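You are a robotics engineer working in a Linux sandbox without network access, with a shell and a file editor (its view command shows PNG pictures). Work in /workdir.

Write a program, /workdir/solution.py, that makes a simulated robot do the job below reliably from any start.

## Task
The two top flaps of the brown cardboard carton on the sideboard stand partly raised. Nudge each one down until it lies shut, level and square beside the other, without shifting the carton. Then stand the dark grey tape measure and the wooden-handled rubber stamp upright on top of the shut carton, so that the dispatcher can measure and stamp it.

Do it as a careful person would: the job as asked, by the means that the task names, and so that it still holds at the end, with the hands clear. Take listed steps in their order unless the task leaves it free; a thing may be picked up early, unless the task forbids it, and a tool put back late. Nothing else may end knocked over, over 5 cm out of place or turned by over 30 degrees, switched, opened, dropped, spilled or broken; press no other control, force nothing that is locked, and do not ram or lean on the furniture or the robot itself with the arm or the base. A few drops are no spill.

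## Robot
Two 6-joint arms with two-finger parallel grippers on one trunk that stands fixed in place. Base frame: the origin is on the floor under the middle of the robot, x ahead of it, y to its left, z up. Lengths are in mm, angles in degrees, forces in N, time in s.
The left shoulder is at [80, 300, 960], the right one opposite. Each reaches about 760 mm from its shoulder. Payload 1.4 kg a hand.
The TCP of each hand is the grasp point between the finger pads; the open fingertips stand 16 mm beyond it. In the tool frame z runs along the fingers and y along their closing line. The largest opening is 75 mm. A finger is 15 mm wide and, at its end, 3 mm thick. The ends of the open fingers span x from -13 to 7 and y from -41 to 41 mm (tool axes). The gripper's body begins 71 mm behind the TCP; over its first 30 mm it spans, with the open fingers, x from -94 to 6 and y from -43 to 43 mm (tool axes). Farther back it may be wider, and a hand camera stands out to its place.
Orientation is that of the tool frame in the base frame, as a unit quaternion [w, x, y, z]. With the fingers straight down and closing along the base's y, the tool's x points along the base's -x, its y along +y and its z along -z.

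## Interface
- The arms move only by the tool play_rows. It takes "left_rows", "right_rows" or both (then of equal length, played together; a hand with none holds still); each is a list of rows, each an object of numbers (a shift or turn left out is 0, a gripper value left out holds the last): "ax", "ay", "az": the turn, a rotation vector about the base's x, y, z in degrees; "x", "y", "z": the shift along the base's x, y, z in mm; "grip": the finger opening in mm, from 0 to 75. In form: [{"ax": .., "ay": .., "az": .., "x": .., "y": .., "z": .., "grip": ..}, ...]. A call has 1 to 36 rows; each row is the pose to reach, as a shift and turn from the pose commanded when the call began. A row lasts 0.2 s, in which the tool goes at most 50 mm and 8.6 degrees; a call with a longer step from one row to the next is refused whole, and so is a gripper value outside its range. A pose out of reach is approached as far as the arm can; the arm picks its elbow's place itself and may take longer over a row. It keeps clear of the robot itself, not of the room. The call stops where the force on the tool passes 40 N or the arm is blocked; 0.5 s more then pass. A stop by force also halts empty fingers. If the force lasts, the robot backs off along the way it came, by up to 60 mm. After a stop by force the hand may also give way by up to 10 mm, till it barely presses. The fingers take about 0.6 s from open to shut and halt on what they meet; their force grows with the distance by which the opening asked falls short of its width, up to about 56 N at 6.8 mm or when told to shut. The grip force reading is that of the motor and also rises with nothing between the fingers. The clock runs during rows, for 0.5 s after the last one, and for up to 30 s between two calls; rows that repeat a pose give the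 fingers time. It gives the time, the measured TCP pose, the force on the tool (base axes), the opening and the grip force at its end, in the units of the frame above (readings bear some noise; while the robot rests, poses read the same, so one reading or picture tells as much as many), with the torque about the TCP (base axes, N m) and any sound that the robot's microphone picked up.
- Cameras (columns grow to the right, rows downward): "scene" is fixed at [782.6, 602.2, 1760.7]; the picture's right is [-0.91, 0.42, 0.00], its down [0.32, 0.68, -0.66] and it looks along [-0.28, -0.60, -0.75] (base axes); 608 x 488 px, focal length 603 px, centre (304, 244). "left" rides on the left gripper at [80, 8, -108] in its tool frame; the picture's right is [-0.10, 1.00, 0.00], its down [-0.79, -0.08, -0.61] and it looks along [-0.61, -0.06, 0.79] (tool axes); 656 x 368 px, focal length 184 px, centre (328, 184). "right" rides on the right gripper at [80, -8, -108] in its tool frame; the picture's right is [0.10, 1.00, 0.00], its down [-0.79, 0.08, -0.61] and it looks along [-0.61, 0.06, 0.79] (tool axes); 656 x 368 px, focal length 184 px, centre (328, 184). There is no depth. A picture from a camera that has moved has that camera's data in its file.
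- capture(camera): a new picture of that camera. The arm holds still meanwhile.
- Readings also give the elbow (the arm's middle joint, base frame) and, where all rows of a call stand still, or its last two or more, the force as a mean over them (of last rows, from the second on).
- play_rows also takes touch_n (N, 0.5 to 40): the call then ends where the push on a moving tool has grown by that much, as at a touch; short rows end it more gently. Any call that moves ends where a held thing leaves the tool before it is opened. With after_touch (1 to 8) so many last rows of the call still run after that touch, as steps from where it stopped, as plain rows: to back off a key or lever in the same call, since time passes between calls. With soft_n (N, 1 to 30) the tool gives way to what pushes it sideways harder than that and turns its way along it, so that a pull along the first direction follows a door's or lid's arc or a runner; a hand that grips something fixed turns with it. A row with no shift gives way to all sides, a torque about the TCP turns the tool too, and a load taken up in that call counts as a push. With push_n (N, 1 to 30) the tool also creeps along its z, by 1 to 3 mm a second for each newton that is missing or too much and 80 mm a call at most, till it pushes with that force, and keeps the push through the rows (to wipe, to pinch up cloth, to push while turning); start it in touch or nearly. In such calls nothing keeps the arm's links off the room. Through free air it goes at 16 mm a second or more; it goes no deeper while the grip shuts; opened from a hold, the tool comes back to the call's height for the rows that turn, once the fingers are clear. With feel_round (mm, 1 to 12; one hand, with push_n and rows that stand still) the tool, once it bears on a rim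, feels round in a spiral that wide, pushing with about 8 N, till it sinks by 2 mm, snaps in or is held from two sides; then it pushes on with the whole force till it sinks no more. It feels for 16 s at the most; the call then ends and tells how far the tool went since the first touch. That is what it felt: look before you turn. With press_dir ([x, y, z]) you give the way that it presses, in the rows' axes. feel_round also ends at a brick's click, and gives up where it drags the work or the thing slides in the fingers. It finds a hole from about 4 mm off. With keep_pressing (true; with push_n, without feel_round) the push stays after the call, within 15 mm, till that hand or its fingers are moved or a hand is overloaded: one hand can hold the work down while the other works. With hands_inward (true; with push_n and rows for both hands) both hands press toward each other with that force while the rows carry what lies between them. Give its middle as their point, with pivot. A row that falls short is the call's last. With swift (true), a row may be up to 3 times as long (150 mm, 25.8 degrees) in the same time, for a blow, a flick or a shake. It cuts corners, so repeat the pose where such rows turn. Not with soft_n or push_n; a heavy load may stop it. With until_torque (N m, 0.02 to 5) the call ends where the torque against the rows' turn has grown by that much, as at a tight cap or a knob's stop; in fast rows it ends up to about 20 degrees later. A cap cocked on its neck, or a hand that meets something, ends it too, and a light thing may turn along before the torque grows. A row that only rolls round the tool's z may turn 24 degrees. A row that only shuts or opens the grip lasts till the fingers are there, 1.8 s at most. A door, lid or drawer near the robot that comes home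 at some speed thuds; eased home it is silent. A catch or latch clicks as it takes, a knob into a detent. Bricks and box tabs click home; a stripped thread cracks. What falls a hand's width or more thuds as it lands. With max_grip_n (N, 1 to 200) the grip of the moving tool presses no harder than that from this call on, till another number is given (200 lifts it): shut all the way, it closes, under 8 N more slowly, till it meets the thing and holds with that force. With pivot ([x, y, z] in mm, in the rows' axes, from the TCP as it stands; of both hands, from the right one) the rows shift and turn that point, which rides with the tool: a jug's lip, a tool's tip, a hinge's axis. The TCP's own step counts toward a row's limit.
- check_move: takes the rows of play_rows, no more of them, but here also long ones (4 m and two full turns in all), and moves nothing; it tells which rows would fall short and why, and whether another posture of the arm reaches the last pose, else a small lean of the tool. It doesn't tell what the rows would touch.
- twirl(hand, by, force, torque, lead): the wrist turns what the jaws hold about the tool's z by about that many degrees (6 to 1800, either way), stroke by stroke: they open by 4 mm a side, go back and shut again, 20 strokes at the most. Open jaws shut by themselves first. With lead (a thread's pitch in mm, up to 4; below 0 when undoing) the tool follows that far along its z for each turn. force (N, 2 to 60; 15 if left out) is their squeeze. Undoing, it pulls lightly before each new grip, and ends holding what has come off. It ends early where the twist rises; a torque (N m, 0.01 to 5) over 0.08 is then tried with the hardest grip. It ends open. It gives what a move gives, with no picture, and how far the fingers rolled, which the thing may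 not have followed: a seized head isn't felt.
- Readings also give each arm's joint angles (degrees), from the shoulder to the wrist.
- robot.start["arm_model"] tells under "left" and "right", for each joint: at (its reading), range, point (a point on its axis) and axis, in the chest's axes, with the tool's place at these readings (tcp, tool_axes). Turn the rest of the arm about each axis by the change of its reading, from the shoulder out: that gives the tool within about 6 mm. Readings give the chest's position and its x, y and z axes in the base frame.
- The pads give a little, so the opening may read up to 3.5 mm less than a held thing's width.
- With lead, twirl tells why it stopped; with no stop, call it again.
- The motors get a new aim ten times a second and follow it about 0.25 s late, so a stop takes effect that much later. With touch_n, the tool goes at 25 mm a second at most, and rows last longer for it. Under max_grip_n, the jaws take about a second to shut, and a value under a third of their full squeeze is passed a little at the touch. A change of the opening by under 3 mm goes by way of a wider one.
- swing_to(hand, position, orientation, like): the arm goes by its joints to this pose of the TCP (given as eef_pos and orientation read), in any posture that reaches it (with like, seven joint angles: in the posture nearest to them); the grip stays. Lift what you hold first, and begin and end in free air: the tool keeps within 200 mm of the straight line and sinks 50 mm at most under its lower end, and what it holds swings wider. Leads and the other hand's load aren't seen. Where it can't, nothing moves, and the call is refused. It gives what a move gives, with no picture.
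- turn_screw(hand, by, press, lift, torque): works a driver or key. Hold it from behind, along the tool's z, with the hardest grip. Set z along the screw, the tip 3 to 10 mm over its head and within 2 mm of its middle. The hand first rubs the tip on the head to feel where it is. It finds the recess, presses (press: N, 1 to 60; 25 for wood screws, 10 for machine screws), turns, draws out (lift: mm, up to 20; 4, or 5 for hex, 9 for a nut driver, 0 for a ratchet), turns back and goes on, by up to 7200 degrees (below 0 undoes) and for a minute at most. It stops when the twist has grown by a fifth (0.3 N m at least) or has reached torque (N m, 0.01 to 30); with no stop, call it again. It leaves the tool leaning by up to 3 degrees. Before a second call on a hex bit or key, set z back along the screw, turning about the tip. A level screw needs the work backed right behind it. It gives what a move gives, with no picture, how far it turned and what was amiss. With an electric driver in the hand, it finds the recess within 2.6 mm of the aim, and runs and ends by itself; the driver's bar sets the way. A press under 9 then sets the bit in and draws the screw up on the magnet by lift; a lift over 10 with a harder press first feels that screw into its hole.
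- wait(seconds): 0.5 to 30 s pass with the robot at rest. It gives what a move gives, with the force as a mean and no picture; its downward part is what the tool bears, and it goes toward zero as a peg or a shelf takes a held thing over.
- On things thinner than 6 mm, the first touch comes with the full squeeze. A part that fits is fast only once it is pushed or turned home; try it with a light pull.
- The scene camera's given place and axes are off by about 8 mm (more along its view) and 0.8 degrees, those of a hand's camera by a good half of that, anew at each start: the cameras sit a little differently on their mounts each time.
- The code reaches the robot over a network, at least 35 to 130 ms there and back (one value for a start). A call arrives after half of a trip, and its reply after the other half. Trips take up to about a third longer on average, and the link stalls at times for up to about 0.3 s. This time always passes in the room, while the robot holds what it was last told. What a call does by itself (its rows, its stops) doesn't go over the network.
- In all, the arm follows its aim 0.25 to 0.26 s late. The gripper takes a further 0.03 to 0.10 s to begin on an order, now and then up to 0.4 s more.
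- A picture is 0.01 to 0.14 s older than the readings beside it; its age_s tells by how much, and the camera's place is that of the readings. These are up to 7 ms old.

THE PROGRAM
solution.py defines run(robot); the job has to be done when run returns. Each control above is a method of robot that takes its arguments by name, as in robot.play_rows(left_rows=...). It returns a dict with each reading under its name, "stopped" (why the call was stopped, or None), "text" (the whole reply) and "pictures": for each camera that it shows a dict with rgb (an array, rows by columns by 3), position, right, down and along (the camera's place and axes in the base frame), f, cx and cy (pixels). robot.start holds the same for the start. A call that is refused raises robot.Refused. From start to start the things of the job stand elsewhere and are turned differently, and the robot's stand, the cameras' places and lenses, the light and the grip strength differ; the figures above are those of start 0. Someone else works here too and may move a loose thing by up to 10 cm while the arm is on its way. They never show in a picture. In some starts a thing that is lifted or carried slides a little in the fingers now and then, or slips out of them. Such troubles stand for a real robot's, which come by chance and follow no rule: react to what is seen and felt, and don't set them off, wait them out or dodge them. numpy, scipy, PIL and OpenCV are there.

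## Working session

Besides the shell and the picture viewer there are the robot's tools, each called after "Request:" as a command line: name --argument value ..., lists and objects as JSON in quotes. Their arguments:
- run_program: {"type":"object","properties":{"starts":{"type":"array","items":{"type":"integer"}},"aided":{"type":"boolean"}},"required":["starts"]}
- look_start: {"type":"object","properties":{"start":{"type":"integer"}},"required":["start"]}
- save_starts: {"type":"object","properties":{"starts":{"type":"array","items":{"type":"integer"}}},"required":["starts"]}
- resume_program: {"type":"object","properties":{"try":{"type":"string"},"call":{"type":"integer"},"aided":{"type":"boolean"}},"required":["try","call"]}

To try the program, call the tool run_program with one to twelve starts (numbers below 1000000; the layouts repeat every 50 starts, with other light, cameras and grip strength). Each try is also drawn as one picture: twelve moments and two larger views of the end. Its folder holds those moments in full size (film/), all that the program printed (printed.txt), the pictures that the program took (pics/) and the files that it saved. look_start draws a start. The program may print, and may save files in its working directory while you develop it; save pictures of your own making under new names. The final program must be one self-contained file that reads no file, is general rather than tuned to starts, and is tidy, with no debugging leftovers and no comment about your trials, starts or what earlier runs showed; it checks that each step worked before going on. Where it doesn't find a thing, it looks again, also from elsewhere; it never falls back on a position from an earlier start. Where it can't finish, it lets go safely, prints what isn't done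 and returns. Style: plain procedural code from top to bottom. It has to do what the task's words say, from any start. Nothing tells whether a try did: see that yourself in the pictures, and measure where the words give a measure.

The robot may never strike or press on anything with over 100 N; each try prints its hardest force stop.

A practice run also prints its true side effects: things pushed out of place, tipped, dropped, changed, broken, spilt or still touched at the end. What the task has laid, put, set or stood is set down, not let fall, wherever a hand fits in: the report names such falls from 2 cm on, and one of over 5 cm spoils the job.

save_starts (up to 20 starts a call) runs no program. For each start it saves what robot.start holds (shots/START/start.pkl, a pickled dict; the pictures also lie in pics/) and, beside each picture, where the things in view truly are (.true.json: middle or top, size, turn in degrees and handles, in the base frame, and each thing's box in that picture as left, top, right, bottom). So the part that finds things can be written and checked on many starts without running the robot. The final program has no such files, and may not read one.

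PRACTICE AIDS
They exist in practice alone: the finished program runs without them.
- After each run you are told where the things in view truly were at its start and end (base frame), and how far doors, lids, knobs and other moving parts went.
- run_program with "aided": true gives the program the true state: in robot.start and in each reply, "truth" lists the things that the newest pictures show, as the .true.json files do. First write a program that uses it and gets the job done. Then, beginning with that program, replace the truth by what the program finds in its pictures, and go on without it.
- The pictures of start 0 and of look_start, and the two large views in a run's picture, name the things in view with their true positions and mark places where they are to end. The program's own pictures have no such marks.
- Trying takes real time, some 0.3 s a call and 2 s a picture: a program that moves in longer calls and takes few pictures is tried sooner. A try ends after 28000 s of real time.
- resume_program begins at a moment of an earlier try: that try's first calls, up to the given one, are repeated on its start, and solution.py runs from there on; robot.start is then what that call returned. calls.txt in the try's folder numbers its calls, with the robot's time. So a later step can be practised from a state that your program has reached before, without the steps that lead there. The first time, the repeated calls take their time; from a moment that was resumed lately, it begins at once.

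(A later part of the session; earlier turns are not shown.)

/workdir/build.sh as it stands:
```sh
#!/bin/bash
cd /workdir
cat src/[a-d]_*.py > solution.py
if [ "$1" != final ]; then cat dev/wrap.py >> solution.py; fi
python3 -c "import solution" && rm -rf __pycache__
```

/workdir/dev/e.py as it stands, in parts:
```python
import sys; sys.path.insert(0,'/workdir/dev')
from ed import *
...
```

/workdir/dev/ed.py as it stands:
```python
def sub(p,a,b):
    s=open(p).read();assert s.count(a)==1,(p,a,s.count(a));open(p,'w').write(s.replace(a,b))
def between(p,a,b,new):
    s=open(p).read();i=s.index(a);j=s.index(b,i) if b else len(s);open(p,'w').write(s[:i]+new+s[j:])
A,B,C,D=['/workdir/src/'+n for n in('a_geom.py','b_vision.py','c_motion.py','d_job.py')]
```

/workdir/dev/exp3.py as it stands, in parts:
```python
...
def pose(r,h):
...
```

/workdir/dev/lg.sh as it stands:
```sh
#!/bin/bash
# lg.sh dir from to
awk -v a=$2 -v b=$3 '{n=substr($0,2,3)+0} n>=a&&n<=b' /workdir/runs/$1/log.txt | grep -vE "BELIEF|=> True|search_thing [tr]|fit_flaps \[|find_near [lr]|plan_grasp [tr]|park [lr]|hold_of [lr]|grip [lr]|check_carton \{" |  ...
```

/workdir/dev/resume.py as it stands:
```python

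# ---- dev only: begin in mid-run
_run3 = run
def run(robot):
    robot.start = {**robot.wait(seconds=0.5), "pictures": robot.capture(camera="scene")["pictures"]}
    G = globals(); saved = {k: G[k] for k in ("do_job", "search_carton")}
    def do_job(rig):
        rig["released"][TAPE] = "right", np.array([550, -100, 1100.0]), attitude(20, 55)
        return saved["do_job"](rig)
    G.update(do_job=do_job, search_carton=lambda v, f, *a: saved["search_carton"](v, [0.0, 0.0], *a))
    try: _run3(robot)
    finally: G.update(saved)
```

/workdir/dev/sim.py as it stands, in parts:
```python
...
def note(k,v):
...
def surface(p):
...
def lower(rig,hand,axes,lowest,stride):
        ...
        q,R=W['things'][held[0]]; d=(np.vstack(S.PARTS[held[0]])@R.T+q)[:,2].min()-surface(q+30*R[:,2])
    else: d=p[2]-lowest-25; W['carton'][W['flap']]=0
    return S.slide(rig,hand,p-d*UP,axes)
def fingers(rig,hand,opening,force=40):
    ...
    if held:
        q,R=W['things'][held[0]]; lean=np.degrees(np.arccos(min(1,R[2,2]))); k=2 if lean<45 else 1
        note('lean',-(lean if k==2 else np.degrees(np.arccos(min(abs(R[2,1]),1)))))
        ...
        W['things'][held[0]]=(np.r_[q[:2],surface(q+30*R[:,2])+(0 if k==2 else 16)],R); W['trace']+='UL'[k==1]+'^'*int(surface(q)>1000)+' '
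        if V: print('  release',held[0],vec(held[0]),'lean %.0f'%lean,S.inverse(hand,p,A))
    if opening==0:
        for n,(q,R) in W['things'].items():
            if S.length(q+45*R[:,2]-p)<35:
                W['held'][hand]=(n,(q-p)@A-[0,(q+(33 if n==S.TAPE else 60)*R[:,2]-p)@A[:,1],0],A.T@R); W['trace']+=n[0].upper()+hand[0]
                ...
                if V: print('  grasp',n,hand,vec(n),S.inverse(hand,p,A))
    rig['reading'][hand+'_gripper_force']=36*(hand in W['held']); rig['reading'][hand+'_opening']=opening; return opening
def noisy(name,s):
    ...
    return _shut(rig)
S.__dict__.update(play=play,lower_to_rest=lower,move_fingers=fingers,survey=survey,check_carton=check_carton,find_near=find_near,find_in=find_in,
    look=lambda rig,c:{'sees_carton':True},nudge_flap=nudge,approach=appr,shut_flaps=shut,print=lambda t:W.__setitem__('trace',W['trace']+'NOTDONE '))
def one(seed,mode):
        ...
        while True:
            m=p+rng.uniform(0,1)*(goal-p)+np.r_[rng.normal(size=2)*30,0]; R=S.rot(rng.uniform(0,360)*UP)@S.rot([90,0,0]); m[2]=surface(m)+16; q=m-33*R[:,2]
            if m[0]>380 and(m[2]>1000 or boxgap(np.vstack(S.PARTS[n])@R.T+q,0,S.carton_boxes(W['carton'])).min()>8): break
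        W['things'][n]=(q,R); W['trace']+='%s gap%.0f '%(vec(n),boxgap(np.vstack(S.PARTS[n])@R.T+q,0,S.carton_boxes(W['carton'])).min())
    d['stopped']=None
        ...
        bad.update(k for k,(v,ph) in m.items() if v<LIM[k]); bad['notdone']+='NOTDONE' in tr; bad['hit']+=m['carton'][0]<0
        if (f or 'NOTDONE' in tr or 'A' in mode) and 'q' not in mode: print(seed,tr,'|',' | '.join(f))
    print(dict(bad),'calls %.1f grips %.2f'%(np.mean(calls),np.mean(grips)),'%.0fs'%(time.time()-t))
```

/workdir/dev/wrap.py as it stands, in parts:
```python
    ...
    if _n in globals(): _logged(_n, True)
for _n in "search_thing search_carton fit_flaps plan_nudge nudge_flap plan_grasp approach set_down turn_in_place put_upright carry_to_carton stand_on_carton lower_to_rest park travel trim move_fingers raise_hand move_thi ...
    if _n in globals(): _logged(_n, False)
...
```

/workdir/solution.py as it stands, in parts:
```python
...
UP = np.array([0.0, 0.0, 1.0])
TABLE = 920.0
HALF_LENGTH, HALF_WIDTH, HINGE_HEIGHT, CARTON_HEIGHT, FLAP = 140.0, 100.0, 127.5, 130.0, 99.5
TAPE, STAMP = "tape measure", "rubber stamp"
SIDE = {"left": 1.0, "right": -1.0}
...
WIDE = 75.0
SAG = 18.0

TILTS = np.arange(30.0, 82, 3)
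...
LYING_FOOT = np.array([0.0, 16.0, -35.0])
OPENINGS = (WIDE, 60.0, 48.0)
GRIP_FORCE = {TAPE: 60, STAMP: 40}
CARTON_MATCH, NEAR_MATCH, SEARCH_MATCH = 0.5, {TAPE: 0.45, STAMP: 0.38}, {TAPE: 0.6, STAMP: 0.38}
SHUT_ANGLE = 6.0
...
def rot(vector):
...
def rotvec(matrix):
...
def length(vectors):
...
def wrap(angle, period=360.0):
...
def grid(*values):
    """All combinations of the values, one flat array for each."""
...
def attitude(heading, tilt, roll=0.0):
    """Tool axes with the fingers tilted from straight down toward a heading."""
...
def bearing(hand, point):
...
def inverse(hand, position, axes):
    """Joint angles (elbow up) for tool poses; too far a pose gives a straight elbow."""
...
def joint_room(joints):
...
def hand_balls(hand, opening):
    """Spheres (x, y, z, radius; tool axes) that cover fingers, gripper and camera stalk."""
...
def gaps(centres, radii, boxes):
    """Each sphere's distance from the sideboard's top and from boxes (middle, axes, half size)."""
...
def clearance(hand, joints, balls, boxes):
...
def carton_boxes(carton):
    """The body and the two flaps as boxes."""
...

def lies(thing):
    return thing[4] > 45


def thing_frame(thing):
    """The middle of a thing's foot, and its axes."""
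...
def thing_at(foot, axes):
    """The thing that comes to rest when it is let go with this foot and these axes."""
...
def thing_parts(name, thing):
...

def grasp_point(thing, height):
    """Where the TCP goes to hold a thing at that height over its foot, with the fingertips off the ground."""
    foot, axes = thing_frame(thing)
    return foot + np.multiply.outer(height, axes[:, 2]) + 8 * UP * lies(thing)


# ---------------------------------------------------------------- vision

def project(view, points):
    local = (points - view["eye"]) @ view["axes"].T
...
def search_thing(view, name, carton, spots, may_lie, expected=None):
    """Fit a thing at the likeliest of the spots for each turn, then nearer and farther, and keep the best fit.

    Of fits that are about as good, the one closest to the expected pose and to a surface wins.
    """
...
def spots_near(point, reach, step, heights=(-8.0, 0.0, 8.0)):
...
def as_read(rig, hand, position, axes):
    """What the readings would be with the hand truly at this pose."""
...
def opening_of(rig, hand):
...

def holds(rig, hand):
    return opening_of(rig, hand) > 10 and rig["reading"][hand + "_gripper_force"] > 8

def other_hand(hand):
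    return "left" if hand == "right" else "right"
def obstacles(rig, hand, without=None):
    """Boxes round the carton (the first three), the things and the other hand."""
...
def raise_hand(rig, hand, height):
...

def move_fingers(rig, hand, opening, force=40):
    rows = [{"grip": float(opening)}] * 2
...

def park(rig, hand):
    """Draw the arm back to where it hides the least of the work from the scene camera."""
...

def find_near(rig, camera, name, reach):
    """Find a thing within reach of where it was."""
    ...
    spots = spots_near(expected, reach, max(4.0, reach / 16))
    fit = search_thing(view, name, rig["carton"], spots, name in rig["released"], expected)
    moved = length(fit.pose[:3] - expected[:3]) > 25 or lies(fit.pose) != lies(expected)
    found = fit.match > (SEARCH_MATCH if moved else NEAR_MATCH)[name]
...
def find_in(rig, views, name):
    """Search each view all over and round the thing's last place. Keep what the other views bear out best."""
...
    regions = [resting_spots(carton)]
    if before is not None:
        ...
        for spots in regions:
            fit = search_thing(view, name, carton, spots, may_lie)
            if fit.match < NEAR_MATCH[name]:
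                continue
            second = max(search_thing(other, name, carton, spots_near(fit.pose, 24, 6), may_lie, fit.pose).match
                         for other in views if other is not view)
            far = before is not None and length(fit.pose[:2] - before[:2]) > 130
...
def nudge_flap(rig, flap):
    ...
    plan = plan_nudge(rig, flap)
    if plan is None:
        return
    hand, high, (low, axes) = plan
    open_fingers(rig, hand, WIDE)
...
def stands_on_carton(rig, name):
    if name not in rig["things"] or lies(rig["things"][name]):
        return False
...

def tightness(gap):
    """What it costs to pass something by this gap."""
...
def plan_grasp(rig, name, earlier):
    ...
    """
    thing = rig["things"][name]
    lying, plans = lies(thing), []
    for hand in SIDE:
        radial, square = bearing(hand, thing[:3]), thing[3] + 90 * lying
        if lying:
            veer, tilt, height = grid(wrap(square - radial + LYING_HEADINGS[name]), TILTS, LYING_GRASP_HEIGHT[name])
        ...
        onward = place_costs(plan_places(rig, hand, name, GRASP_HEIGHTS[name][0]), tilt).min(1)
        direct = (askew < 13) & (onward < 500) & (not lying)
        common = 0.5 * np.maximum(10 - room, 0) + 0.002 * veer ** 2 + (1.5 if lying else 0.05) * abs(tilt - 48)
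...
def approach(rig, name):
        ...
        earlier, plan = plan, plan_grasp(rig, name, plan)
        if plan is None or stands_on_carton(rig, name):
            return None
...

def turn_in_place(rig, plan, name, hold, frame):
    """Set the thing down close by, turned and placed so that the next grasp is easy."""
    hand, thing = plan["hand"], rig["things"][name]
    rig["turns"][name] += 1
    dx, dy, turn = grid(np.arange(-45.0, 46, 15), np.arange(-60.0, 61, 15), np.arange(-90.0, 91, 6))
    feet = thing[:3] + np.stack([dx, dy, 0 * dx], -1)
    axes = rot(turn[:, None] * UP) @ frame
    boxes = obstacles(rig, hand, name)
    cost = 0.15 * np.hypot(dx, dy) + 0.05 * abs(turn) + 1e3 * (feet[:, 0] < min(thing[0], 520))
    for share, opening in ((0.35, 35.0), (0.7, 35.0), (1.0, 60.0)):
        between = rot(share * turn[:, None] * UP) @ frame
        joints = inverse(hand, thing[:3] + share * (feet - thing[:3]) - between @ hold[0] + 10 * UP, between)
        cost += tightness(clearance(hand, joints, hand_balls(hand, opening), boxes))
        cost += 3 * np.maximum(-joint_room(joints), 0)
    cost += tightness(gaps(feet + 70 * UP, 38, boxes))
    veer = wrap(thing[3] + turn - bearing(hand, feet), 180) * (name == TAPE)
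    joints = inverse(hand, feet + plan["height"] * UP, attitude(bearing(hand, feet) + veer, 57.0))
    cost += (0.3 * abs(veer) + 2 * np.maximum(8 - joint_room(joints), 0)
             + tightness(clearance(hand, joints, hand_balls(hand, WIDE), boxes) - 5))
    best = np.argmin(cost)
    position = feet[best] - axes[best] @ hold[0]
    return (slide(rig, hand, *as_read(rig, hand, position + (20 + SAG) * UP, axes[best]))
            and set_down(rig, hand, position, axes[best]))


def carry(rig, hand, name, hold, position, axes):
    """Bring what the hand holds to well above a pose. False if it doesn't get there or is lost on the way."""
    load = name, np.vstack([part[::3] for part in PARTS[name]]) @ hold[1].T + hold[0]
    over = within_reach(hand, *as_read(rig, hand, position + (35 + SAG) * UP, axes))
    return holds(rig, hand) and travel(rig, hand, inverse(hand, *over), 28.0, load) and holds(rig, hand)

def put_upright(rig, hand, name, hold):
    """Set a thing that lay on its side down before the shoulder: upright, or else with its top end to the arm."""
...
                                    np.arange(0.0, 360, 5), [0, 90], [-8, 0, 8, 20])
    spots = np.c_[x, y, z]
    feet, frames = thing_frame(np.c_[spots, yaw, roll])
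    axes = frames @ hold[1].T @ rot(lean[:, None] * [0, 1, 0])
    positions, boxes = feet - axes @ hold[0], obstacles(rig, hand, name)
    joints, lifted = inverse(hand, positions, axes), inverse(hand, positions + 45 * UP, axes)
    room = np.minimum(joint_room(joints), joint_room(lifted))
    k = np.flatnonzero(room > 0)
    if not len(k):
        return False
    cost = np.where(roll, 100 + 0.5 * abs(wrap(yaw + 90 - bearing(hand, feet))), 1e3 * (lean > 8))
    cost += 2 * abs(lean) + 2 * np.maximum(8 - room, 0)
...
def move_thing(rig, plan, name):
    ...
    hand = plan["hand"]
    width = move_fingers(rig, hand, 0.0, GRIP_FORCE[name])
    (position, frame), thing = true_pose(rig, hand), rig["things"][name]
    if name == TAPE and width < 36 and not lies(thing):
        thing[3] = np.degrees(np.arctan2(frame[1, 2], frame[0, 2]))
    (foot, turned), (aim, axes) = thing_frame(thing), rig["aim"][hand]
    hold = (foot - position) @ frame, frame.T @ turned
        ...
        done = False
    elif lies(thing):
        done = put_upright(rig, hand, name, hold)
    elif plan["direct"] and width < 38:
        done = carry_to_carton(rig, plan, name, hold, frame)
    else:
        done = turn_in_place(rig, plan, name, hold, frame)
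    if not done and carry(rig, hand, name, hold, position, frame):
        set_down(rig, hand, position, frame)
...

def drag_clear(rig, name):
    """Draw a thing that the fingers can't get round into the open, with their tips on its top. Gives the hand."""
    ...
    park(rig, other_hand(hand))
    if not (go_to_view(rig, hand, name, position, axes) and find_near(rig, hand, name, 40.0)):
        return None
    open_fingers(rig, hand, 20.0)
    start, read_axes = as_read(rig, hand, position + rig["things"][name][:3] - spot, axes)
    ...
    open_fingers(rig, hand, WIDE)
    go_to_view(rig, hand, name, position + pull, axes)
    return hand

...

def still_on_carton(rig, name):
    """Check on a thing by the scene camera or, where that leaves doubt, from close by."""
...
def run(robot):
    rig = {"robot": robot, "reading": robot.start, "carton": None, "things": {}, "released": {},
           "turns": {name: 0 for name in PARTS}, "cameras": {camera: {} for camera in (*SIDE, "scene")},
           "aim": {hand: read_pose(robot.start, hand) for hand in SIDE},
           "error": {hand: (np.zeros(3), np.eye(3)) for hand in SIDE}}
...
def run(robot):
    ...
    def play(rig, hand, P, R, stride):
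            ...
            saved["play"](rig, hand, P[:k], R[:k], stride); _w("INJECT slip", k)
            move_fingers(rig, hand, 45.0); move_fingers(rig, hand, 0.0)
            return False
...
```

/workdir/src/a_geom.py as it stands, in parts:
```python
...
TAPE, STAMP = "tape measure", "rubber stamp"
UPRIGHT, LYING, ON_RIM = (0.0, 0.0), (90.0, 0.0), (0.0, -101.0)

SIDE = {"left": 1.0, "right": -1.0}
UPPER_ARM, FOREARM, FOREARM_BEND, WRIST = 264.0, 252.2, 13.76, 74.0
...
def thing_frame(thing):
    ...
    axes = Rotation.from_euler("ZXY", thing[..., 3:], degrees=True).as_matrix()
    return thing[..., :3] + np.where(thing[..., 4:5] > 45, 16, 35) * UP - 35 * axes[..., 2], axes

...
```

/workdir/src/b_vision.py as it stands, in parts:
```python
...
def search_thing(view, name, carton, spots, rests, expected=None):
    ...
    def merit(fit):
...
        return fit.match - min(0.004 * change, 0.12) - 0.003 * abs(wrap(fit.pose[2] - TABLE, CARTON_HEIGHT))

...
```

```bash
cd /workdir && grep -E "^\[15[1-4] " runs/017_start3223/log.txt | grep -E " \. [lr] |=>" | sed -E 's/ +/ /g' | cut -c1-210; grep -E "^\[(279|28[01]) " runs/015_start3114/log.txt | grep -E " \. [lr] " | sed -E 's/ +/ /g' | cut -c1-210; grep -hoE "o (2[6-9]|3[0-3]|6[2-9])\.[0-9] g [0-9]+" runs/*/log.txt | awk '{print int($4/5)*5}' | sort -n | uniq -c | tr '\n' ';'
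```

```text
[151 253.6] . l 2 -> [634.9 276.9 974.7] A(h-13 t50 r1) F [1.6 0.2 1.2] T [0.03, 0.08, -0.03] o 75.0 g 0.0 
[151 253.6] trim => True cpu 0.0
[151 253.6] approach => {cost=0.21 hand=left heading=-10.60 height=54.00 position=[635.4 273.9 976. ] opening=75.00 direct=True} cpu 2.9
[152 256.1] . l 2 -> [634.7 276.2 974.2] A(h-12 t50 r1) F [2.2 0.5 1.9] T [0.0, 0.11, 0.0] o 29.4 g 36.9 HELD [ 8. -1. 14.] z959 t0
[152 256.1] move_fingers => 29.40 cpu 0.0
[153 257.7] . l 5 -> [ 632.7 276.4 1014.6] A(h-12 t50 r1) F [-7.3 0.6 -2.9] T [-0.02, -0.06, -0.04] o 29.8 g 1.5 HELD [ 8. -1. 14.] z999 t0
[154 258.7] . l 2 -> [ 632.7 276.1 1014.8] A(h-12 t50 r1) F [-5.1 0.8 -1.7] T [0.01, -0.03, -0.04] o 52.4 g 0.1 
[154 258.7] move_fingers => 52.40 cpu 0.0
[279 482.3] . l 4 -> [480.2 310.9 980.7] A(h-1 t49 r4) F [ 1.3 -0.5 4.6] T [0.02, 0.22, 0.02] o 29.1 g 35.2 HELD [16. -2. 13.] z960 t2
[280 483.8] . l 4 -> [483.1 311.2 980.2] A(h-1 t50 r4) F [-0.8 -0.2 5.8] T [0.07, 0.24, 0.0] o 29.1 g 35.0 HELD [17. -2. 13.] z959 t1
[281 484.8] . l 2 -> [483.1 311.5 980.4] A(h-1 t50 r4) F [-1.7 0.2 1.8] T [0.04, 0.03, 0.03] o 29.1 g 35.0 HELD [17. -3. 13.] z959 t0
     34 0;     34 20;     16 25;    752 30;   1575 35;     72 40;    112 50;    119 55;      8 60;
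```

```bash
cd /workdir && cat > /tmp/e5.py <<'EOF'
import sys; sys.path.insert(0,'/workdir/dev')
from ed import *
sub(A,'GRIP_FORCE = {TAPE: 60, STAMP: 40}\n','')
sub(A,'SAG = 18.0\n','GRIP_FORCE = 40.0\nSAG = 18.0\n')
sub(A,'(0.0, -101.0)\n','(0.0, -101.0)\nRESTS = {TAPE: (UPRIGHT, LYING, ON_RIM), STAMP: (UPRIGHT, LYING)}\n')
between(A,'def grasp_point(',None,'''def grasp_point(thing, height):
    """Where the TCP goes to hold a thing at that height, or that far from its foot if it lies."""
    if not lies(thing):
        return thing[:3] + np.multiply.outer(height, UP)
    foot, axes = thing_frame(thing)
    return foot + np.multiply.outer(height, axes[:, 2]) + 8 * UP


''')
between(A,'def lies(','def thing_frame(','''def rest_of(thing):
    return min(RESTS[TAPE], key=lambda rest: length(thing[4:] - rest))


def lies(thing):
    return rest_of(thing) == LYING


''')
sub(D,'move_fingers(rig, hand, 0.0, GRIP_FORCE[name])','move_fingers(rig, hand, 0.0)')
between(C,'def holds(','def other_hand(','')
between(C,'def move_fingers(','def park(','''def move_fingers(rig, hand, opening):
    rows = [{"grip": float(opening)}] * 2
    rig["reading"] = rig["robot"].play_rows(**{hand + "_rows": rows}, max_grip_n=GRIP_FORCE)
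    rig["gripping"][hand] = opening == 0
    return opening_of(rig, hand)


def open_fingers(rig, hand, opening):
    for _ in range(3):
        if abs(opening_of(rig, hand) - opening) > 4 or rig["gripping"][hand]:
            move_fingers(rig, hand, opening)


def holds(rig, hand):
    """Whether the fingers are shut on something. A grip that has gone slack is tightened first."""
    if rig["gripping"][hand] and opening_of(rig, hand) > 10 and rig["reading"][hand + "_gripper_force"] < 8:
        move_fingers(rig, hand, 0.0)
    return rig["gripping"][hand] and opening_of(rig, hand) > 10


''')
sub(D,'''"released": {},
''','''"released": {},
           "placed": set(), "gripping": {hand: False for hand in SIDE},
''')
sub(B,'''        change = 0 if expected is None else length((fit.pose - expected)[[0, 1, 2, 4, 5]])
''','''        change = length(fit.pose[4:] / 12 if expected is None else np.delete(fit.pose - expected, 3))
''')
sub(B,'the one closest to the expected pose and to a surface wins.','the one closest to the expected pose (or to upright) and to a surface wins.')
sub(D,'''def find_near(''','''def rests_of(rig, name):
    """The ways in which a thing may be resting: once it has been handled, it may have fallen over."""
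    return RESTS[name] if name in rig["released"] else (UPRIGHT,)


def find_near(''')
sub(D,'spots, name in rig["released"], expected)','spots, rests_of(rig, name), expected)')
sub(D,'lies(fit.pose) != lies(expected)','rest_of(fit.pose) != rest_of(expected)')
sub(D,'''    carton, before, may_lie = rig["carton"], rig["things"].get(name), name in rig["released"]
''','''    carton, before = rig["carton"], rig["things"].get(name)
''')
sub(D,'carton, spots, may_lie)','carton, spots, rests_of(rig, name))')
sub(D,'''            second = max(search_thing(other, name, carton, spots_near(fit.pose, 24, 6), may_lie, fit.pose).match
''','''            near = spots_near(fit.pose, 24, 6)
            second = max(search_thing(other, name, carton, near, [rest_of(fit.pose)], fit.pose).match
''')
sub(D,'''    if name not in rig["things"] or lies(rig["things"][name]):''','''    if name not in rig["things"] or rest_of(rig["things"][name]) != UPRIGHT:''')
sub(D,'''def tightness(''','''def is_placed(rig, name):
    """Whether a thing stands on the carton because it was set down there, and did not just fall on it."""
    return name in rig["placed"] and stands_on_carton(rig, name)


def tightness(''')
sub(D,'if plan is None or stands_on_carton(rig, name):','if plan is None or is_placed(rig, name):')
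sub(D,'''    thing = rig["things"][name]
    lying, plans = lies(thing), []
''','''    thing = rig["things"][name]
    if rest_of(thing) == ON_RIM:
        return None
    lying, plans = lies(thing), []
''')
sub(D,'''    width = move_fingers(rig, hand, 0.0)
''','''    width = move_fingers(rig, hand, 0.0)
    rig["placed"].discard(name)
''')
sub(D,'''        done = carry_to_carton(rig, plan, name, hold, frame)
''','''        done = carry_to_carton(rig, plan, name, hold, frame)
        if done:
            rig["placed"].add(name)
''')
between(D,'def drag_clear(','def still_on_carton(','''def plan_drag(rig, name):
    """The hand, its pose with the fingertips on a thing's top, and a pull that draws the thing into the open.

    A tape measure on its rim is best pulled toward its foot, so that it rolls onto it, and else to a side.
    """
    thing = rig["things"][name]
    spot, top = thing[:3], np.vstack(thing_parts(name, thing))[:, 2].max()
    hand = "left" if spot[1] > 0 else "right"
    on_rim = rest_of(thing) == ON_RIM
    veer, tilt, way = grid(np.arange(-60.0, 61, 10), TILTS, [0, -80, 80] if on_rim else np.arange(0, 360, 15))
    axes, pull = attitude(bearing(hand, spot) + veer, tilt), DRAG * rot((thing[3] + way)[:, None] * UP)[..., 0]
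    positions, boxes = np.r_[spot[:2], top] - 16 * axes[..., 2], obstacles(rig, hand, name)
    if spot[2] < TABLE + CARTON_HEIGHT / 2:
        before, soon, after = (gaps(spot + share * pull + 120 * UP, 0, boxes) for share in (0, 0.3, 0.8))
    else:
        before, soon, after = (-gaps(spot + share * pull - 65 * UP, 0, boxes) for share in (0, 0.3, 0.8))
    cost = 0.5 * length(spot + pull - [540, 280 * SIDE[hand], TABLE]) - after + 0.5 * tilt + 3 * abs(way) * on_rim
    cost += 2e3 * ((soon < min(before, 50)) | (after < 40) | (spot[0] + pull[:, 0] < min(spot[0], 480)))
    for shift in (0, 30 * UP, pull / 2, pull):
        joints = inverse(hand, positions + shift, axes)
        cost += tightness(clearance(hand, joints, hand_balls(hand, 6.0), boxes)) + 2e3 * (joint_room(joints) < 0)
    best = np.argmin(cost)
    return (hand, positions[best], axes[best], pull[best]) if cost[best] < 900 else None


def drag_thing(rig, name):
    """Shift a thing that the fingers can't take as it is, with their tips on its top. True if it is then seen."""
    plan, spot = plan_drag(rig, name), rig["things"][name][:3]
    if plan is None:
        return False
    hand, position, axes, pull = plan
    park(rig, other_hand(hand))
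    if not (go_to_view(rig, hand, name, position, axes) and find_near(rig, hand, name, 40.0)):
        return False
    open_fingers(rig, hand, 6.0)
    start, frame = as_read(rig, hand, position + rig["things"][name][:3] - spot, axes)
    if (travel(rig, hand, inverse(hand, *within_reach(hand, start + 20 * UP, frame)), 20.0)
            and trim(rig, hand, start + 12 * UP, frame, 3.5) and lower_to_rest(rig, hand, frame, start[2] - 20, 3.0)):
        slide(rig, hand, rig["aim"][hand][0] + pull, frame, 6.0)
        rig["things"][name][:3] += 0.7 * pull
    raise_hand(rig, hand, start[2] + 35)
    open_fingers(rig, hand, WIDE)
    return go_to_view(rig, hand, name, position + pull, axes)


def stand_on_carton(rig, name):
    """True once the thing has been seen standing on the carton."""
    seen = name in rig["things"] or find_anew(rig, name)
    for _ in range(9):
        if not seen or is_placed(rig, name):
            break
        plan = approach(rig, name)
        if plan and move_thing(rig, plan, name) and find_near(rig, plan["hand"], name, 40.0):
            continue
        if not plan and is_placed(rig, name):
            break
        if not (plan or stands_on_carton(rig, name) or plan_grasp(rig, name, None)):
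            drag_thing(rig, name)
        seen = find_anew(rig, name)
    return seen and stands_on_carton(rig, name)


''')
sub(D,'''with their tips on its top. True if it is then seen."""''','''with their tips on its top."""''')
sub(D,'''    if plan is None:
        return False
    hand, position, axes, pull = plan''','''    if plan is None:
        return
    hand, position, axes, pull = plan''')
sub(D,'''find_near(rig, hand, name, 40.0)):
        return False
    open_fingers(rig, hand, 6.0)''','''find_near(rig, hand, name, 40.0)):
        return
    open_fingers(rig, hand, 6.0)''')
sub(D,'    return go_to_view(rig, hand, name, position + pull, axes)\n','    go_to_view(rig, hand, name, position + pull, axes)\n')
sub(A,'OPENINGS = (','DRAG = 95.0\nOPENINGS = (')
EOF
python3 /tmp/e5.py && sed -i 's/drag_clear"/drag_thing plan_drag"/' dev/wrap.py && ./build.sh && cat dev/resume.py >> solution.py; grep -n "find_anew =>" runs/017_start3204/log.txt runs/017_start3232/log.txt runs/017_start3207/log.txt runs/017_start3229/log.txt| cut -c1-70
```

```text
runs/017_start3204/log.txt:311:[ 54  97.4]   find_anew => True cpu 11.
runs/017_start3232/log.txt:307:[ 58 102.1]   find_anew => True cpu 10.
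runs/017_start3207/log.txt:434:[ 81 134.9]   find_anew => True cpu 12.
runs/017_start3207/log.txt:664:[115 188.7]   find_anew => True cpu 10.
runs/017_start3207/log.txt:826:[138 226.7]   find_anew => True cpu 13.
runs/017_start3207/log.txt:968:[157 260.7]   find_anew => True cpu 13.
runs/017_start3207/log.txt:1108:[176 294.7]   find_anew => True cpu 12
runs/017_start3207/log.txt:1274:[203 340.2]   find_anew => True cpu 12
runs/017_start3207/log.txt:1451:[222 374.3]   find_anew => True cpu 12
runs/017_start3207/log.txt:1628:[241 408.9]   find_anew => True cpu 13
runs/017_start3229/log.txt:317:[ 56 103.2]   find_anew => True cpu 12.
```

Request:
resume_program --try "017_start3204" --call 51 --aided true

```text
start 3204: the program ran to its end; ended at 101 s after 7 calls; force stops 0; side effects: tape measure tipped; tape measure was dropped, not set down; tape measure was let fall 18 cm into its place; picture: runs/018_start3204/film.png
truly, at the start (base frame, mm): untaped carton front flap middle [752.0, 41.0, 1076.0], turned to 34.8 degrees (shut 0.0, open 170.0); untaped carton back flap middle [634.0, 43.0, 1076.0], turned to 34.9 degrees (shut 0.0, open 170.0); tape measure middle [449.0, -148.0, 953.0], turned 136.0 degrees; untaped carton middle [693.0, 42.0, 983.0], turned 89.0 degrees; rubber stamp middle [582.0, 214.0, 959.0], turned 0.0 degrees; right case latch middle [487.0, 627.0, 934.0], turned to 100.0 degrees (shut 0.0, open 100.0); bolt box middle [644.0, 93.0, 954.0], turned 89.0 degrees
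truly, at the end (base frame, mm): untaped carton front flap middle [744.0, 41.0, 1048.0], turned to -0.0 degrees (shut 0.0, open 170.0); untaped carton back flap middle [643.0, 43.0, 1048.0], turned to -0.0 degrees (shut 0.0, open 170.0); tape measure middle [426.0, -21.0, 954.0], turned 75.0 degrees; untaped carton middle [693.0, 42.0, 983.0], turned 89.0 degrees; rubber stamp middle [582.0, 214.0, 959.0], turned 0.0 degrees; right case latch middle [487.0, 627.0, 934.0], turned to 100.0 degrees (shut 0.0, open 100.0)
truly, parts that move: untaped carton front flap turns from 0 (shut) to 170 (open) degrees: 34.8 at the start, -0 to 34.8 on the way, -0 at the end; untaped carton back flap turns from 0 (shut) to 170 (open) degrees: 34.9 at the start, -0 to 34.9 on the way, -0 at the end; right case latch turns from 0 (shut) to 100 (open) degrees: 100 at the start, 100 to 100 on the way, 100 at the end
y", line 1458, in g
    try: r = f(*a, **k)
             ~^^^^^^^^^
  File "solution.py", line 1304, in drag_thing
    plan, spot = plan_drag(rig, name), rig["things"][name][:3]
                 ~~~~~~~~~^^^^^^^^^^^
  File "solution.py", line 1458, in g
    try: r = f(*a, **k)
             ~^^^^^^^^^
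  File "solution.py", line 1294, in plan_drag
    cost += 2e3 * ((soon < min(before, 50)) | (after < 40) | (spot[0] + pull[:, 0] < min(spot[0], 480)))
                           ~~~^^^^^^^^^^^^
ValueError: The truth value of an array with more than one element is ambiguous. Use a.any() or a.all()

clock 101 calls 5
```

```bash
cd /workdir && sed -i 's/(soon < min(before, 50))/(soon < np.minimum(before, 50))/' src/d_job.py && ./build.sh && cat dev/resume.py >> solution.py
```

```text
(no output)
```

Request:
resume_program --try "017_start3204" --call 51 --aided true

```text
start 3204: the program ran to its end; ended at 1098 s after 439 calls; force stops 0; side effects: tape measure tipped; tape measure was dropped, not set down; picture: runs/019_start3204/film.png
truly, at the start (base frame, mm): untaped carton front flap middle [752.0, 41.0, 1076.0], turned to 34.8 degrees (shut 0.0, open 170.0); untaped carton back flap middle [634.0, 43.0, 1076.0], turned to 34.9 degrees (shut 0.0, open 170.0); tape measure middle [449.0, -148.0, 953.0], turned 136.0 degrees; untaped carton middle [693.0, 42.0, 983.0], turned 89.0 degrees; rubber stamp middle [582.0, 214.0, 959.0], turned 0.0 degrees; right case latch middle [487.0, 627.0, 934.0], turned to 100.0 degrees (shut 0.0, open 100.0); bolt box middle [644.0, 93.0, 954.0], turned 89.0 degrees
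truly, at the end (base frame, mm): untaped carton front flap middle [744.0, 41.0, 1048.0], turned to -0.0 degrees (shut 0.0, open 170.0); untaped carton back flap middle [643.0, 43.0, 1048.0], turned to -0.0 degrees (shut 0.0, open 170.0); tape measure middle [444.0, -98.0, 954.0], turned 68.0 degrees; untaped carton middle [693.0, 42.0, 983.0], turned 89.0 degrees; rubber stamp middle [657.0, 118.0, 1089.0], turned 25.0 degrees; right case latch middle [487.0, 627.0, 934.0], turned to 100.0 degrees (shut 0.0, open 100.0)
truly, parts that move: untaped carton front flap turns from 0 (shut) to 170 (open) degrees: 34.8 at the start, -0 to 34.8 on the way, -0 at the end; untaped carton back flap turns from 0 (shut) to 170 (open) degrees: 34.9 at the start, -0 to 34.9 on the way, -0 at the end; right case latch turns from 0 (shut) to 100 (open) degrees: 100 at the start, 100 to 100 on the way, 100 at the end
Not done: the tape measure is not seen standing on the carton.
clock 1098 calls 437
```

Request:
resume_program --try "017_start3232" --call 55 --aided true

```text
start 3232: the program ran to its end; ended at 1112 s after 454 calls; force stops 0; side effects: tape measure tipped; tape measure was dropped, not set down; picture: runs/020_start3232/film.png
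truly, at the start (base frame, mm): untaped carton front flap middle [457.0, -107.0, 1076.0], turned to 34.8 degrees (shut 0.0, open 170.0); untaped carton back flap middle [573.0, -83.0, 1076.0], turned to 34.9 degrees (shut 0.0, open 170.0); tape measure middle [543.0, -415.0, 953.0], turned -43.0 degrees; untaped carton middle [515.0, -95.0, 983.0], turned -78.0 degrees; rubber stamp middle [624.0, 273.0, 959.0], turned -3.0 degrees; right case latch middle [487.0, 527.0, 934.0], turned to 100.0 degrees (shut 0.0, open 100.0); pin box middle [549.0, -16.0, 954.0], turned -78.0 degrees; hex socket middle [670.0, 510.0, 936.0], turned -90.0 degrees
truly, at the end (base frame, mm): untaped carton front flap middle [466.0, -106.0, 1048.0], turned to -0.0 degrees (shut 0.0, open 170.0); untaped carton back flap middle [564.0, -84.0, 1048.0], turned to -0.0 degrees (shut 0.0, open 170.0); tape measure middle [502.0, -489.0, 954.0], turned -135.0 degrees; untaped carton middle [515.0, -95.0, 983.0], turned -78.0 degrees; rubber stamp middle [534.0, -17.0, 1089.0], turned -33.0 degrees; right case latch middle [487.0, 527.0, 934.0], turned to 100.0 degrees (shut 0.0, open 100.0); hex socket middle [670.0, 510.0, 936.0], turned -90.0 degrees
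truly, parts that move: untaped carton front flap turns from 0 (shut) to 170 (open) degrees: 34.8 at the start, -0 to 34.8 on the way, -0 at the end; untaped carton back flap turns from 0 (shut) to 170 (open) degrees: 34.9 at the start, -0 to 34.9 on the way, -0 at the end; right case latch turns from 0 (shut) to 100 (open) degrees: 100 at the start, 100 to 100 on the way, 100 at the end; left case latch turns from 0 (shut) to 100 (open) degrees: 100 at the start, 100 to 100 on the way, 100 at the end; tool case lid turns from 180 (shut) to 0 (open) degrees: -0 at the start, -0 to -0 on the way, -0 at the end
Not done: the tape measure is not seen standing on the carton.
clock 1112 calls 452
```

```bash
cd /workdir && python3 dev/sum.py runs/019* runs/020*; for r in runs/019* runs/020*; do dev/lg.sh $(basename $r) 5 24 | sed -E 's/carton \[[^|]*\|//; s/\| stamp.*//' | grep -E "plan_drag =>|\. [lr] .*HELD|TRUTH" | uniq | tail -14; done
```

```text
019_start3204 !plan_grasp@5 A:None !plan_grasp@5 .91 g7 g75 !drag_thing@21 ANEW@21 <me@24 0 -2 0 -1 0> !plan_grasp@27 A:None !plan_grasp@27 .93 g6 g75 !drag_thing@44 ANEW@44 <me@47 4 -2 0 -2 0> !plan_grasp@50 A:None !plan_grasp@50 .92 g6 g75 !drag_thing@66 ANEW@66 <me@69 9 -7 0 -7 0> !plan_grasp@72 A:None !plan_grasp@72 .89 g7 g75 !drag_thing@88 ANEW@88 !plan_grasp@94 A:None !plan_grasp@94 .88 g6 g75 !drag_thing@109 ANEW@109 !plan_grasp@115 A:None !plan_grasp@115 .86 g7 g75 !drag_thing@131 ANEW@131 <me@134 0 -2 0 -3 0> !plan_grasp@137 A:None !plan_grasp@137 .89 g6 g75 !drag_thing@153 ANEW@153 <me@156 2 -2 0 -2 0> !plan_grasp@159 A:None !plan_grasp@159 .90 g6 g75 !drag_thing@175 ANEW@175 <me@178 28 -23 0 -1 0> !plan_grasp@181 A:None !plan_grasp@181 .80 g7 g75 !drag_thing@197 ANEW@197 .72 g75 .60 .54 A:l/75/T g30 nc219 <st@220 66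 -93 167 25 2> g52 <st@228 9 -3 -37 0 -2> .75 .64 !plan_grasp@232 A:None !plan_grasp@232 .79 g6 g75 !drag_thing@247 ANEW@247 <me@250 4 -2 0 -5 0> !plan_grasp@253 A:None !plan_grasp@253 .76 g6 g75 !drag_thing@269 ANEW@269 <me@272 -2 2 0 2 0> !plan_grasp@275 A:None !plan_grasp@275 .76 g6 g75 !drag_thing@291 ANEW@291 !plan_grasp@297 A:None !plan_grasp@297 .77 g6 g75 !drag_thing@313 ANEW@313 <me@316 0 -1 0 -2 0> !plan_grasp@319 A:None !plan_grasp@319 .77 g7 g75 !drag_thing@335 ANEW@335 <me@338 -1 2 0 -1 0> !plan_grasp@341 A:None !plan_grasp@341 .78 g6 !lower_to_rest@355 g75 !drag_thing@358 ANEW@358 <me@361 -15 -21 0 11 0> !plan_grasp@364 A:None !plan_grasp@364 .89 g7 g75 !drag_thing@380 ANEW@380 <me@383 4 -2 0 -3 0> !plan_grasp@386 A:None !plan_grasp@386 .88 g6 g74 !drag_thing@403 ANEW@403 <me@406 -3 0 0 0 0> !plan_grasp@409 A:None !plan_grasp@409 .89 g5 !lower_to_rest@424 g75 !drag_thing@427 ANEW@427 <me@430 -12 -17 0 7 0> .66
020_start3232 !plan_grasp@5 A:None !plan_grasp@5 nc8 .85 g6 g75 !drag_thing@21 ANEW@21 <me@24 -2 1 0 0 0> !plan_grasp@27 A:None !plan_grasp@27 .90 g7 g75 !drag_thing@44 ANEW@44 <me@47 67 -60 0 -3 0> !plan_grasp@50 A:None !plan_grasp@50 .90 g6 g75 !drag_thing@67 ANEW@67 !plan_grasp@73 A:None !plan_grasp@73 .90 g7 g75 !drag_thing@91 ANEW@91 !plan_grasp@97 A:None !plan_grasp@97 .90 g7 g75 !drag_thing@114 ANEW@114 <me@117 2 -2 0 0 0> !plan_grasp@120 A:None !plan_grasp@120 .90 g6 g75 !drag_thing@137 ANEW@137 !plan_grasp@143 A:None !plan_grasp@143 .90 g7 g75 !drag_thing@160 ANEW@160 !plan_grasp@166 A:None !plan_grasp@166 .90 g6 g75 !drag_thing@183 ANEW@183 <me@186 2 -1 0 -1 0> !plan_grasp@189 A:None !plan_grasp@189 .91 g5 g75 !drag_thing@206 ANEW@206 .72 .72 .78 A:l/75/T g29 g52 <st@238 -90 -290 130 -30 0> .65 .63 !plan_grasp@242 A:None !plan_grasp@242 .90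 g5 g74 !drag_thing@257 ANEW@257 <me@260 0 -1 0 2 0> !plan_grasp@263 A:None !plan_grasp@263 nc266 .88 g5 g75 !drag_thing@279 ANEW@279 !plan_grasp@285 A:None !plan_grasp@285 nc288 .87 g6 !lower_to_rest@303 g75 !drag_thing@306 ANEW@306 <me@309 -18 5 0 -1 0> !plan_grasp@312 A:None !plan_grasp@312 nc315 .87 g6 g75 !drag_thing@328 ANEW@328 !plan_grasp@334 A:None !plan_grasp@334 nc337 .88 g6 g75 !drag_thing@351 ANEW@351 <me@354 2 -1 0 0 0> !plan_grasp@357 A:None !plan_grasp@357 nc360 .89 g7 g75 !drag_thing@374 ANEW@374 !plan_grasp@380 A:None !plan_grasp@380 nc383 .91 g6 g75 !drag_thing@397 ANEW@397 <me@400 2 -1 0 0 0> !plan_grasp@403 A:None !plan_grasp@403 nc406 .88 g6 g75 !drag_thing@420 ANEW@420 !plan_grasp@426 A:None !plan_grasp@426 nc429 .87 g6 g74 !drag_thing@442 ANEW@442 <me@445 3 -2 0 -1 0> .60
5 TRUTH  measure [426. -21. 954.] y75 t101 
5 plan_drag => (right, [ 426.9 -10.4 1003.4], A(h-2 t30 r0), [ 86.1 -40.2 0. ])
8 TRUTH  measure [426. -21. 954.] y75 t101 
13 . r 4 -> [ 417.8 -7.4 1013.5] A(h-2 t31 r4) F [3.5 4.4 4.1] o 7.2 HELD [ 23. -15. 55.] z954 t101
14 . r 4 -> [ 418. -6.9 1013.3] A(h-0 t32 r5) F [3.5 4.3 4.1] o 7.2 HELD [ 22. -16. 55.] z954 t102
15 . r 4 -> [ 420. -3.4 1013.3] A(h2 t33 r7) F [1.5 3.7 6.8] o 7.2 HELD [ 23. -19. 53.] z955 t106
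16 . r 4 -> [ 420.9 -1.7 1013. ] A(h3 t33 r9) F [2.1 4.7 8.9] o 7.2 HELD [ 24. -21. 52.] z955 t107
17 . r 2 -> [ 420.9 -1.9 1013.2] A(h3 t33 r9) F [-1.5 0.3 4.6] o 7.2 HELD [ 24. -20. 52.] z955 t107
24 TRUTH  measure [426. -23. 954.] y74 t101 
5 TRUTH  measure [ 444. -427. 954.] y-131 t103 
5 plan_drag => (right, [ 447.3 -432.7 1003. ], A(h-70 t30 r0), [ 66.4 -67.9 0. ])
8 TRUTH  measure [ 444. -427. 954.] y-131 t103 
12 . r 4 -> [ 442.4 -418. 1016.7] A(h-70 t31 r-2) F [1.6 0. 2.1] o 6.2 HELD [25. -1. 58.] z954 t103
13 . r 4 -> [ 442.7 -418.9 1009.3] A(h-71 t31 r-2) F [ 3.8 -0.8 2.4] o 6.2 HELD [22. -1. 52.] z954 t103
14 . r 4 -> [ 442.5 -418.9 1008.2] A(h-70 t31 r-1) F [ 3.5 -0.3 4.2] o 6.2 HELD [21. -1. 51.] z954 t103
15 . r 4 -> [ 442.6 -418.6 1007.8] A(h-69 t32 r0) F [ 2.7 -0.5 7.5] o 6.2 HELD [21. -2. 50.] z954 t103
16 . r 4 -> [ 442.5 -418.5 1007.5] A(h-68 t32 r1) F [2.7 0.7 8.2] o 6.2 HELD [21. -2. 50.] z954 t103
17 . r 2 -> [ 442.4 -418.5 1007.6] A(h-68 t32 r1) F [-1.3 0.1 3.3] o 6.2 HELD [21. -2. 50.] z954 t103
24 TRUTH  measure [ 442. -426. 954.] y-131 t103 
```

```bash
cd /workdir && cat > /tmp/e6.py <<'EOF'
import sys; sys.path.insert(0,'/workdir/dev')
from ed import *
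sub(D,'''    if rest_of(thing) == ON_RIM:
        return None
''','')
sub(D,'(onward < 500) & (not lying)','(onward < 500) & (rest_of(thing) == UPRIGHT)')
between(D,'def plan_drag(','    for shift in (0, 30 * UP','''def plan_drag(rig, name):
    """The hand, its pose with the fingertips on a thing's top, and a pull that draws the thing into the open."""
    spot, top = rig["things"][name][:3], np.vstack(thing_parts(name, rig["things"][name]))[:, 2].max()
    hand = "left" if spot[1] > 0 else "right"
    veer, tilt, way = grid(np.arange(-60.0, 61, 10), TILTS, np.arange(0.0, 360, 15))
    axes, pull = attitude(bearing(hand, spot) + veer, tilt), 90 * rot(way[:, None] * UP)[..., 0]
    positions, boxes = np.r_[spot[:2], top] - 16 * axes[..., 2], obstacles(rig, hand, name)
    if spot[2] < TABLE + CARTON_HEIGHT / 2:
        before, soon, after = (gaps(spot + share * pull + 120 * UP, 0, boxes) for share in (0, 0.3, 0.8))
    else:
        before, soon, after = (-gaps(spot + share * pull - 65 * UP, 0, boxes) for share in (0, 0.3, 0.8))
    cost = 0.5 * length(spot + pull - [540, 280 * SIDE[hand], TABLE]) - after + 0.5 * tilt
    cost += 2e3 * ((soon < np.minimum(before, 50)) | (after < 40) | (spot[0] + pull[:, 0] < min(spot[0], 490)))
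''')
sub(A,'DRAG = 95.0\n','')
sub(D,'hand_balls(hand, 6.0)','hand_balls(hand, 15.0)')
sub(D,'open_fingers(rig, hand, 6.0)','open_fingers(rig, hand, 15.0)')
sub(A,'thing[..., 4:5] > 45','thing[..., 4:5] > 70')
between(D,'def put_upright(','    axes = frames @','''def put_upright(rig, hand, name, hold):
    """Set a toppled thing down before the shoulder: upright, or else lying with its top end toward the arm.

    A tape measure that stood on its rim is leant so far that it settles on its side.
    """
    pitch = rest_of(rig["things"][name])[1]
    x, y, z, yaw, roll, lean = grid(np.arange(515.0, 636, 20), SIDE[hand] * np.arange(200.0, 381, 30), TABLE,
                                    np.arange(0.0, 360, 5), [50] if pitch else [0, 90], [-8, 0, 8, 20])
    spots = np.c_[x, y, z]
    feet, frames = thing_frame(np.c_[spots, yaw, roll, np.full(len(x), pitch)])
''')
sub(D,'wrap(yaw + 90 - bearing(hand, feet))','wrap(yaw + pitch + 90 - bearing(hand, feet))')
sub(D,'''        thing[3] = np.degrees(np.arctan2(frame[1, 2], frame[0, 2]))
''','''        thing[3] += wrap(np.degrees(np.arctan2(frame[1, 2], frame[0, 2])) - thing[3], 180)
''')
sub(D,'''    elif lies(thing):
        done''','''    elif lies(thing) or (rest_of(thing) == ON_RIM and width < 38):
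        done''')
between(D,'def turn_in_place(','def carry(','''def turn_in_place(rig, plan, name, hold, frame):
    """Set the thing down close by, turned and placed so that the next grasp is easy."""
    hand, thing = plan["hand"], rig["things"][name]
    rig["turns"][name] += 1
    foot, turned = thing_frame(thing)
    ground = hold[0] + hold[1] @ ((thing[:3] - foot) @ turned)
    dx, dy, turn = grid(np.arange(-45.0, 46, 15), np.arange(-60.0, 61, 15), np.arange(-90.0, 91, 6))
    spots = thing[:3] + np.stack([dx, dy, 0 * dx], -1)
    axes, boxes = rot(turn[:, None] * UP) @ frame, obstacles(rig, hand, name)
    cost = 0.15 * np.hypot(dx, dy) + 0.05 * abs(turn) + 1e3 * (spots[:, 0] < min(thing[0], 520))
    for share, opening in ((0.35, 35.0), (0.7, 35.0), (1.0, 60.0)):
        between = rot(share * turn[:, None] * UP) @ frame
        joints = inverse(hand, thing[:3] + share * (spots - thing[:3]) - between @ ground + 10 * UP, between)
        cost += tightness(clearance(hand, joints, hand_balls(hand, opening), boxes))
        cost += 3 * np.maximum(-joint_room(joints), 0)
    cost += tightness(gaps(spots + 70 * UP, 38, boxes))
    if thing[2] > TABLE + CARTON_HEIGHT / 2:
        cost += tightness(-gaps(spots - 65 * UP, 0, boxes) - 30)
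    veer = wrap(thing[3] + turn - bearing(hand, spots), 180) * (name == TAPE)
    joints = inverse(hand, spots + plan["height"] * UP, attitude(bearing(hand, spots) + veer, 57.0))
    cost += (0.3 * abs(veer) + 2 * np.maximum(8 - joint_room(joints), 0)
             + tightness(clearance(hand, joints, hand_balls(hand, WIDE), boxes) - 5))
    best = np.argmin(cost)
    position = spots[best] - axes[best] @ ground
    return (slide(rig, hand, *as_read(rig, hand, position + (20 + SAG) * UP, axes[best]))
            and set_down(rig, hand, position, axes[best]))


''')
S='/workdir/dev/sim.py'
between(S,'''        q,R=W['things'][held[0]]; lean=''','''        if V: print('  release''','''        q,R=W['things'][held[0]]; v=S.thing_at(q,R); v[2]=surface(v[:3]); W['things'][held[0]]=S.thing_frame(v)
        lean=S.length(S.rotvec(W['things'][held[0]][1]@R.T)); k=S.RESTS[S.TAPE].index(S.rest_of(v))
        if k!=1: note('lean',-lean)
        W['trace']+='ULR'[k]+'^'*int(v[2]>1000)+' '
''')
sub(S,'''    else: d=p[2]-lowest-25; W['carton'][W['flap']]=0
''','''    elif W.get('pull') is not None:
        d=p[2]-lowest-20; n=W['target']; W['things'][n]=(W['things'][n][0]+0.7*W.pop('pull'),W['things'][n][1]); W['trace']+='D '
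    else: d=p[2]-lowest-25; W['carton'][W['flap']]=0
''')
sub(S,"S.length(q+45*R[:,2]-p)<35","S.length(q+40*R[:,2]-p)<38")
sub(S,"rig['reading'][hand+'_gripper_force']=","rig['gripping'][hand]=opening==0; rig['reading'][hand+'_gripper_force']=")
sub(S,"S.__dict__.update(play=play,","""_pd=S.plan_drag
def pd(rig,name):
    r=_pd(rig,name); W['pull']=r and r[3]; return r
S.__dict__.update(plan_drag=pd,play=play,""")
sub(S,"""m[2]=surface(m)+16; q=m-33*R[:,2]
""","""m[2]=surface(m)+16; q=m-33*R[:,2]
            if 'R' in mode or 'U' in mode: q,R=S.thing_frame(np.r_[m[:2],surface(m),rng.uniform(0,360),0,-101*('R' in mode)])
""")
sub(S,"S.carton_boxes(W['carton'])).min()>8): break","S.carton_boxes(W['carton'])).min()>2): break")
sub(S,"print(seed,tr,'|'","print(seed,tr[:110],'NOTDONE'*('NOTDONE' in tr),'|'")
EOF
python3 /tmp/e6.py && ./build.sh && cat dev/resume.py >> solution.py && python3 dev/sim.py 0 24 LtRA
```

```text
Still running in the background as job /tmp/bash_jobs.1000/9264d3d6f48a (pid 7847).
```

```bash
cd /workdir; timeout 400 python3 -u dev/sim.py 0 24 LtRA
```

```text
0 [ 523.  -24. 1050.  293.    0. -101.] gap0 TlR^ ? TlR^ ? TlR^ ? TlR^ ? TlR^ ? TlR^ ? TlR^ ? TlR^ ? TlR^ ? RlU  NOTDONE | 
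1 [ 518. -154. 1050.  112.    0. -101.] gap0 TrR^ ? TrR^ ? TrR^ ? TrR^ ? TrR^ ? TrR^ ? TrR^ ? TrR^ ? TrR^ ? RlU  NOTDONE | 
2 [ 613. -252.  920.  216.    0. -101.] gap121 TrR ? TrR ? TrR ? TrR ? TrR ? TrR ? TrR ? TrR ? TrR ? RlU ? RlU ? NOTDONE | 
3 [ 587. -126. 1050.   34.    0. -101.] gap0 TrR^ ? TrR^ ? TrR^ ? TrR^ ? TrR^ ? TrR^ ? TrR^ ? TrR^ ? TrR^ ? RlU  NOTDONE | 
4 [ 614.   49. 1050.  219.    0. -101.] gap0 TrR^ ? TrR^ ? TrR^ ? TrR^ ? TrR^ ? TrR^ ? TrR^ ? TrR^ ? TrR^ ? RlU  NOTDONE | 
5 [ 472.  -87. 1050.   19.    0. -101.] gap0 TrR^ ? TrR^ ? TrR^ ? TrR^ ? TrR^ ? TrR^ ? TrR^ ? TrR^ ? TrR^ ? RlU  NOTDONE | 
6 [ 528. -184.  920.  355.    0. -101.] gap43 TrR ? TrR ? TrR ? TrR ? TrR ? TrR ? TrR ? TrR ? TrR ? RlU ? RlU ?  NOTDONE | 
7 [ 642.  -76. 1050.  108.    0. -101.] gap0 TlR^ ? TlR^ ? TlR^ ? TlR^ ? TlR^ ? TlR^ ? TlR^ ? TlR^ ? TlR^ ? RlU  NOTDONE | own -12 slide<let_go<move_thing
8 [ 497. -265.  920.  313.    0. -101.] gap177 TrR ? TrR ? TrR ? TrR ? TrR ? TrR ? TrR ? TrR ? TrR ? RlU ? RlU ? NOTDONE | 
```

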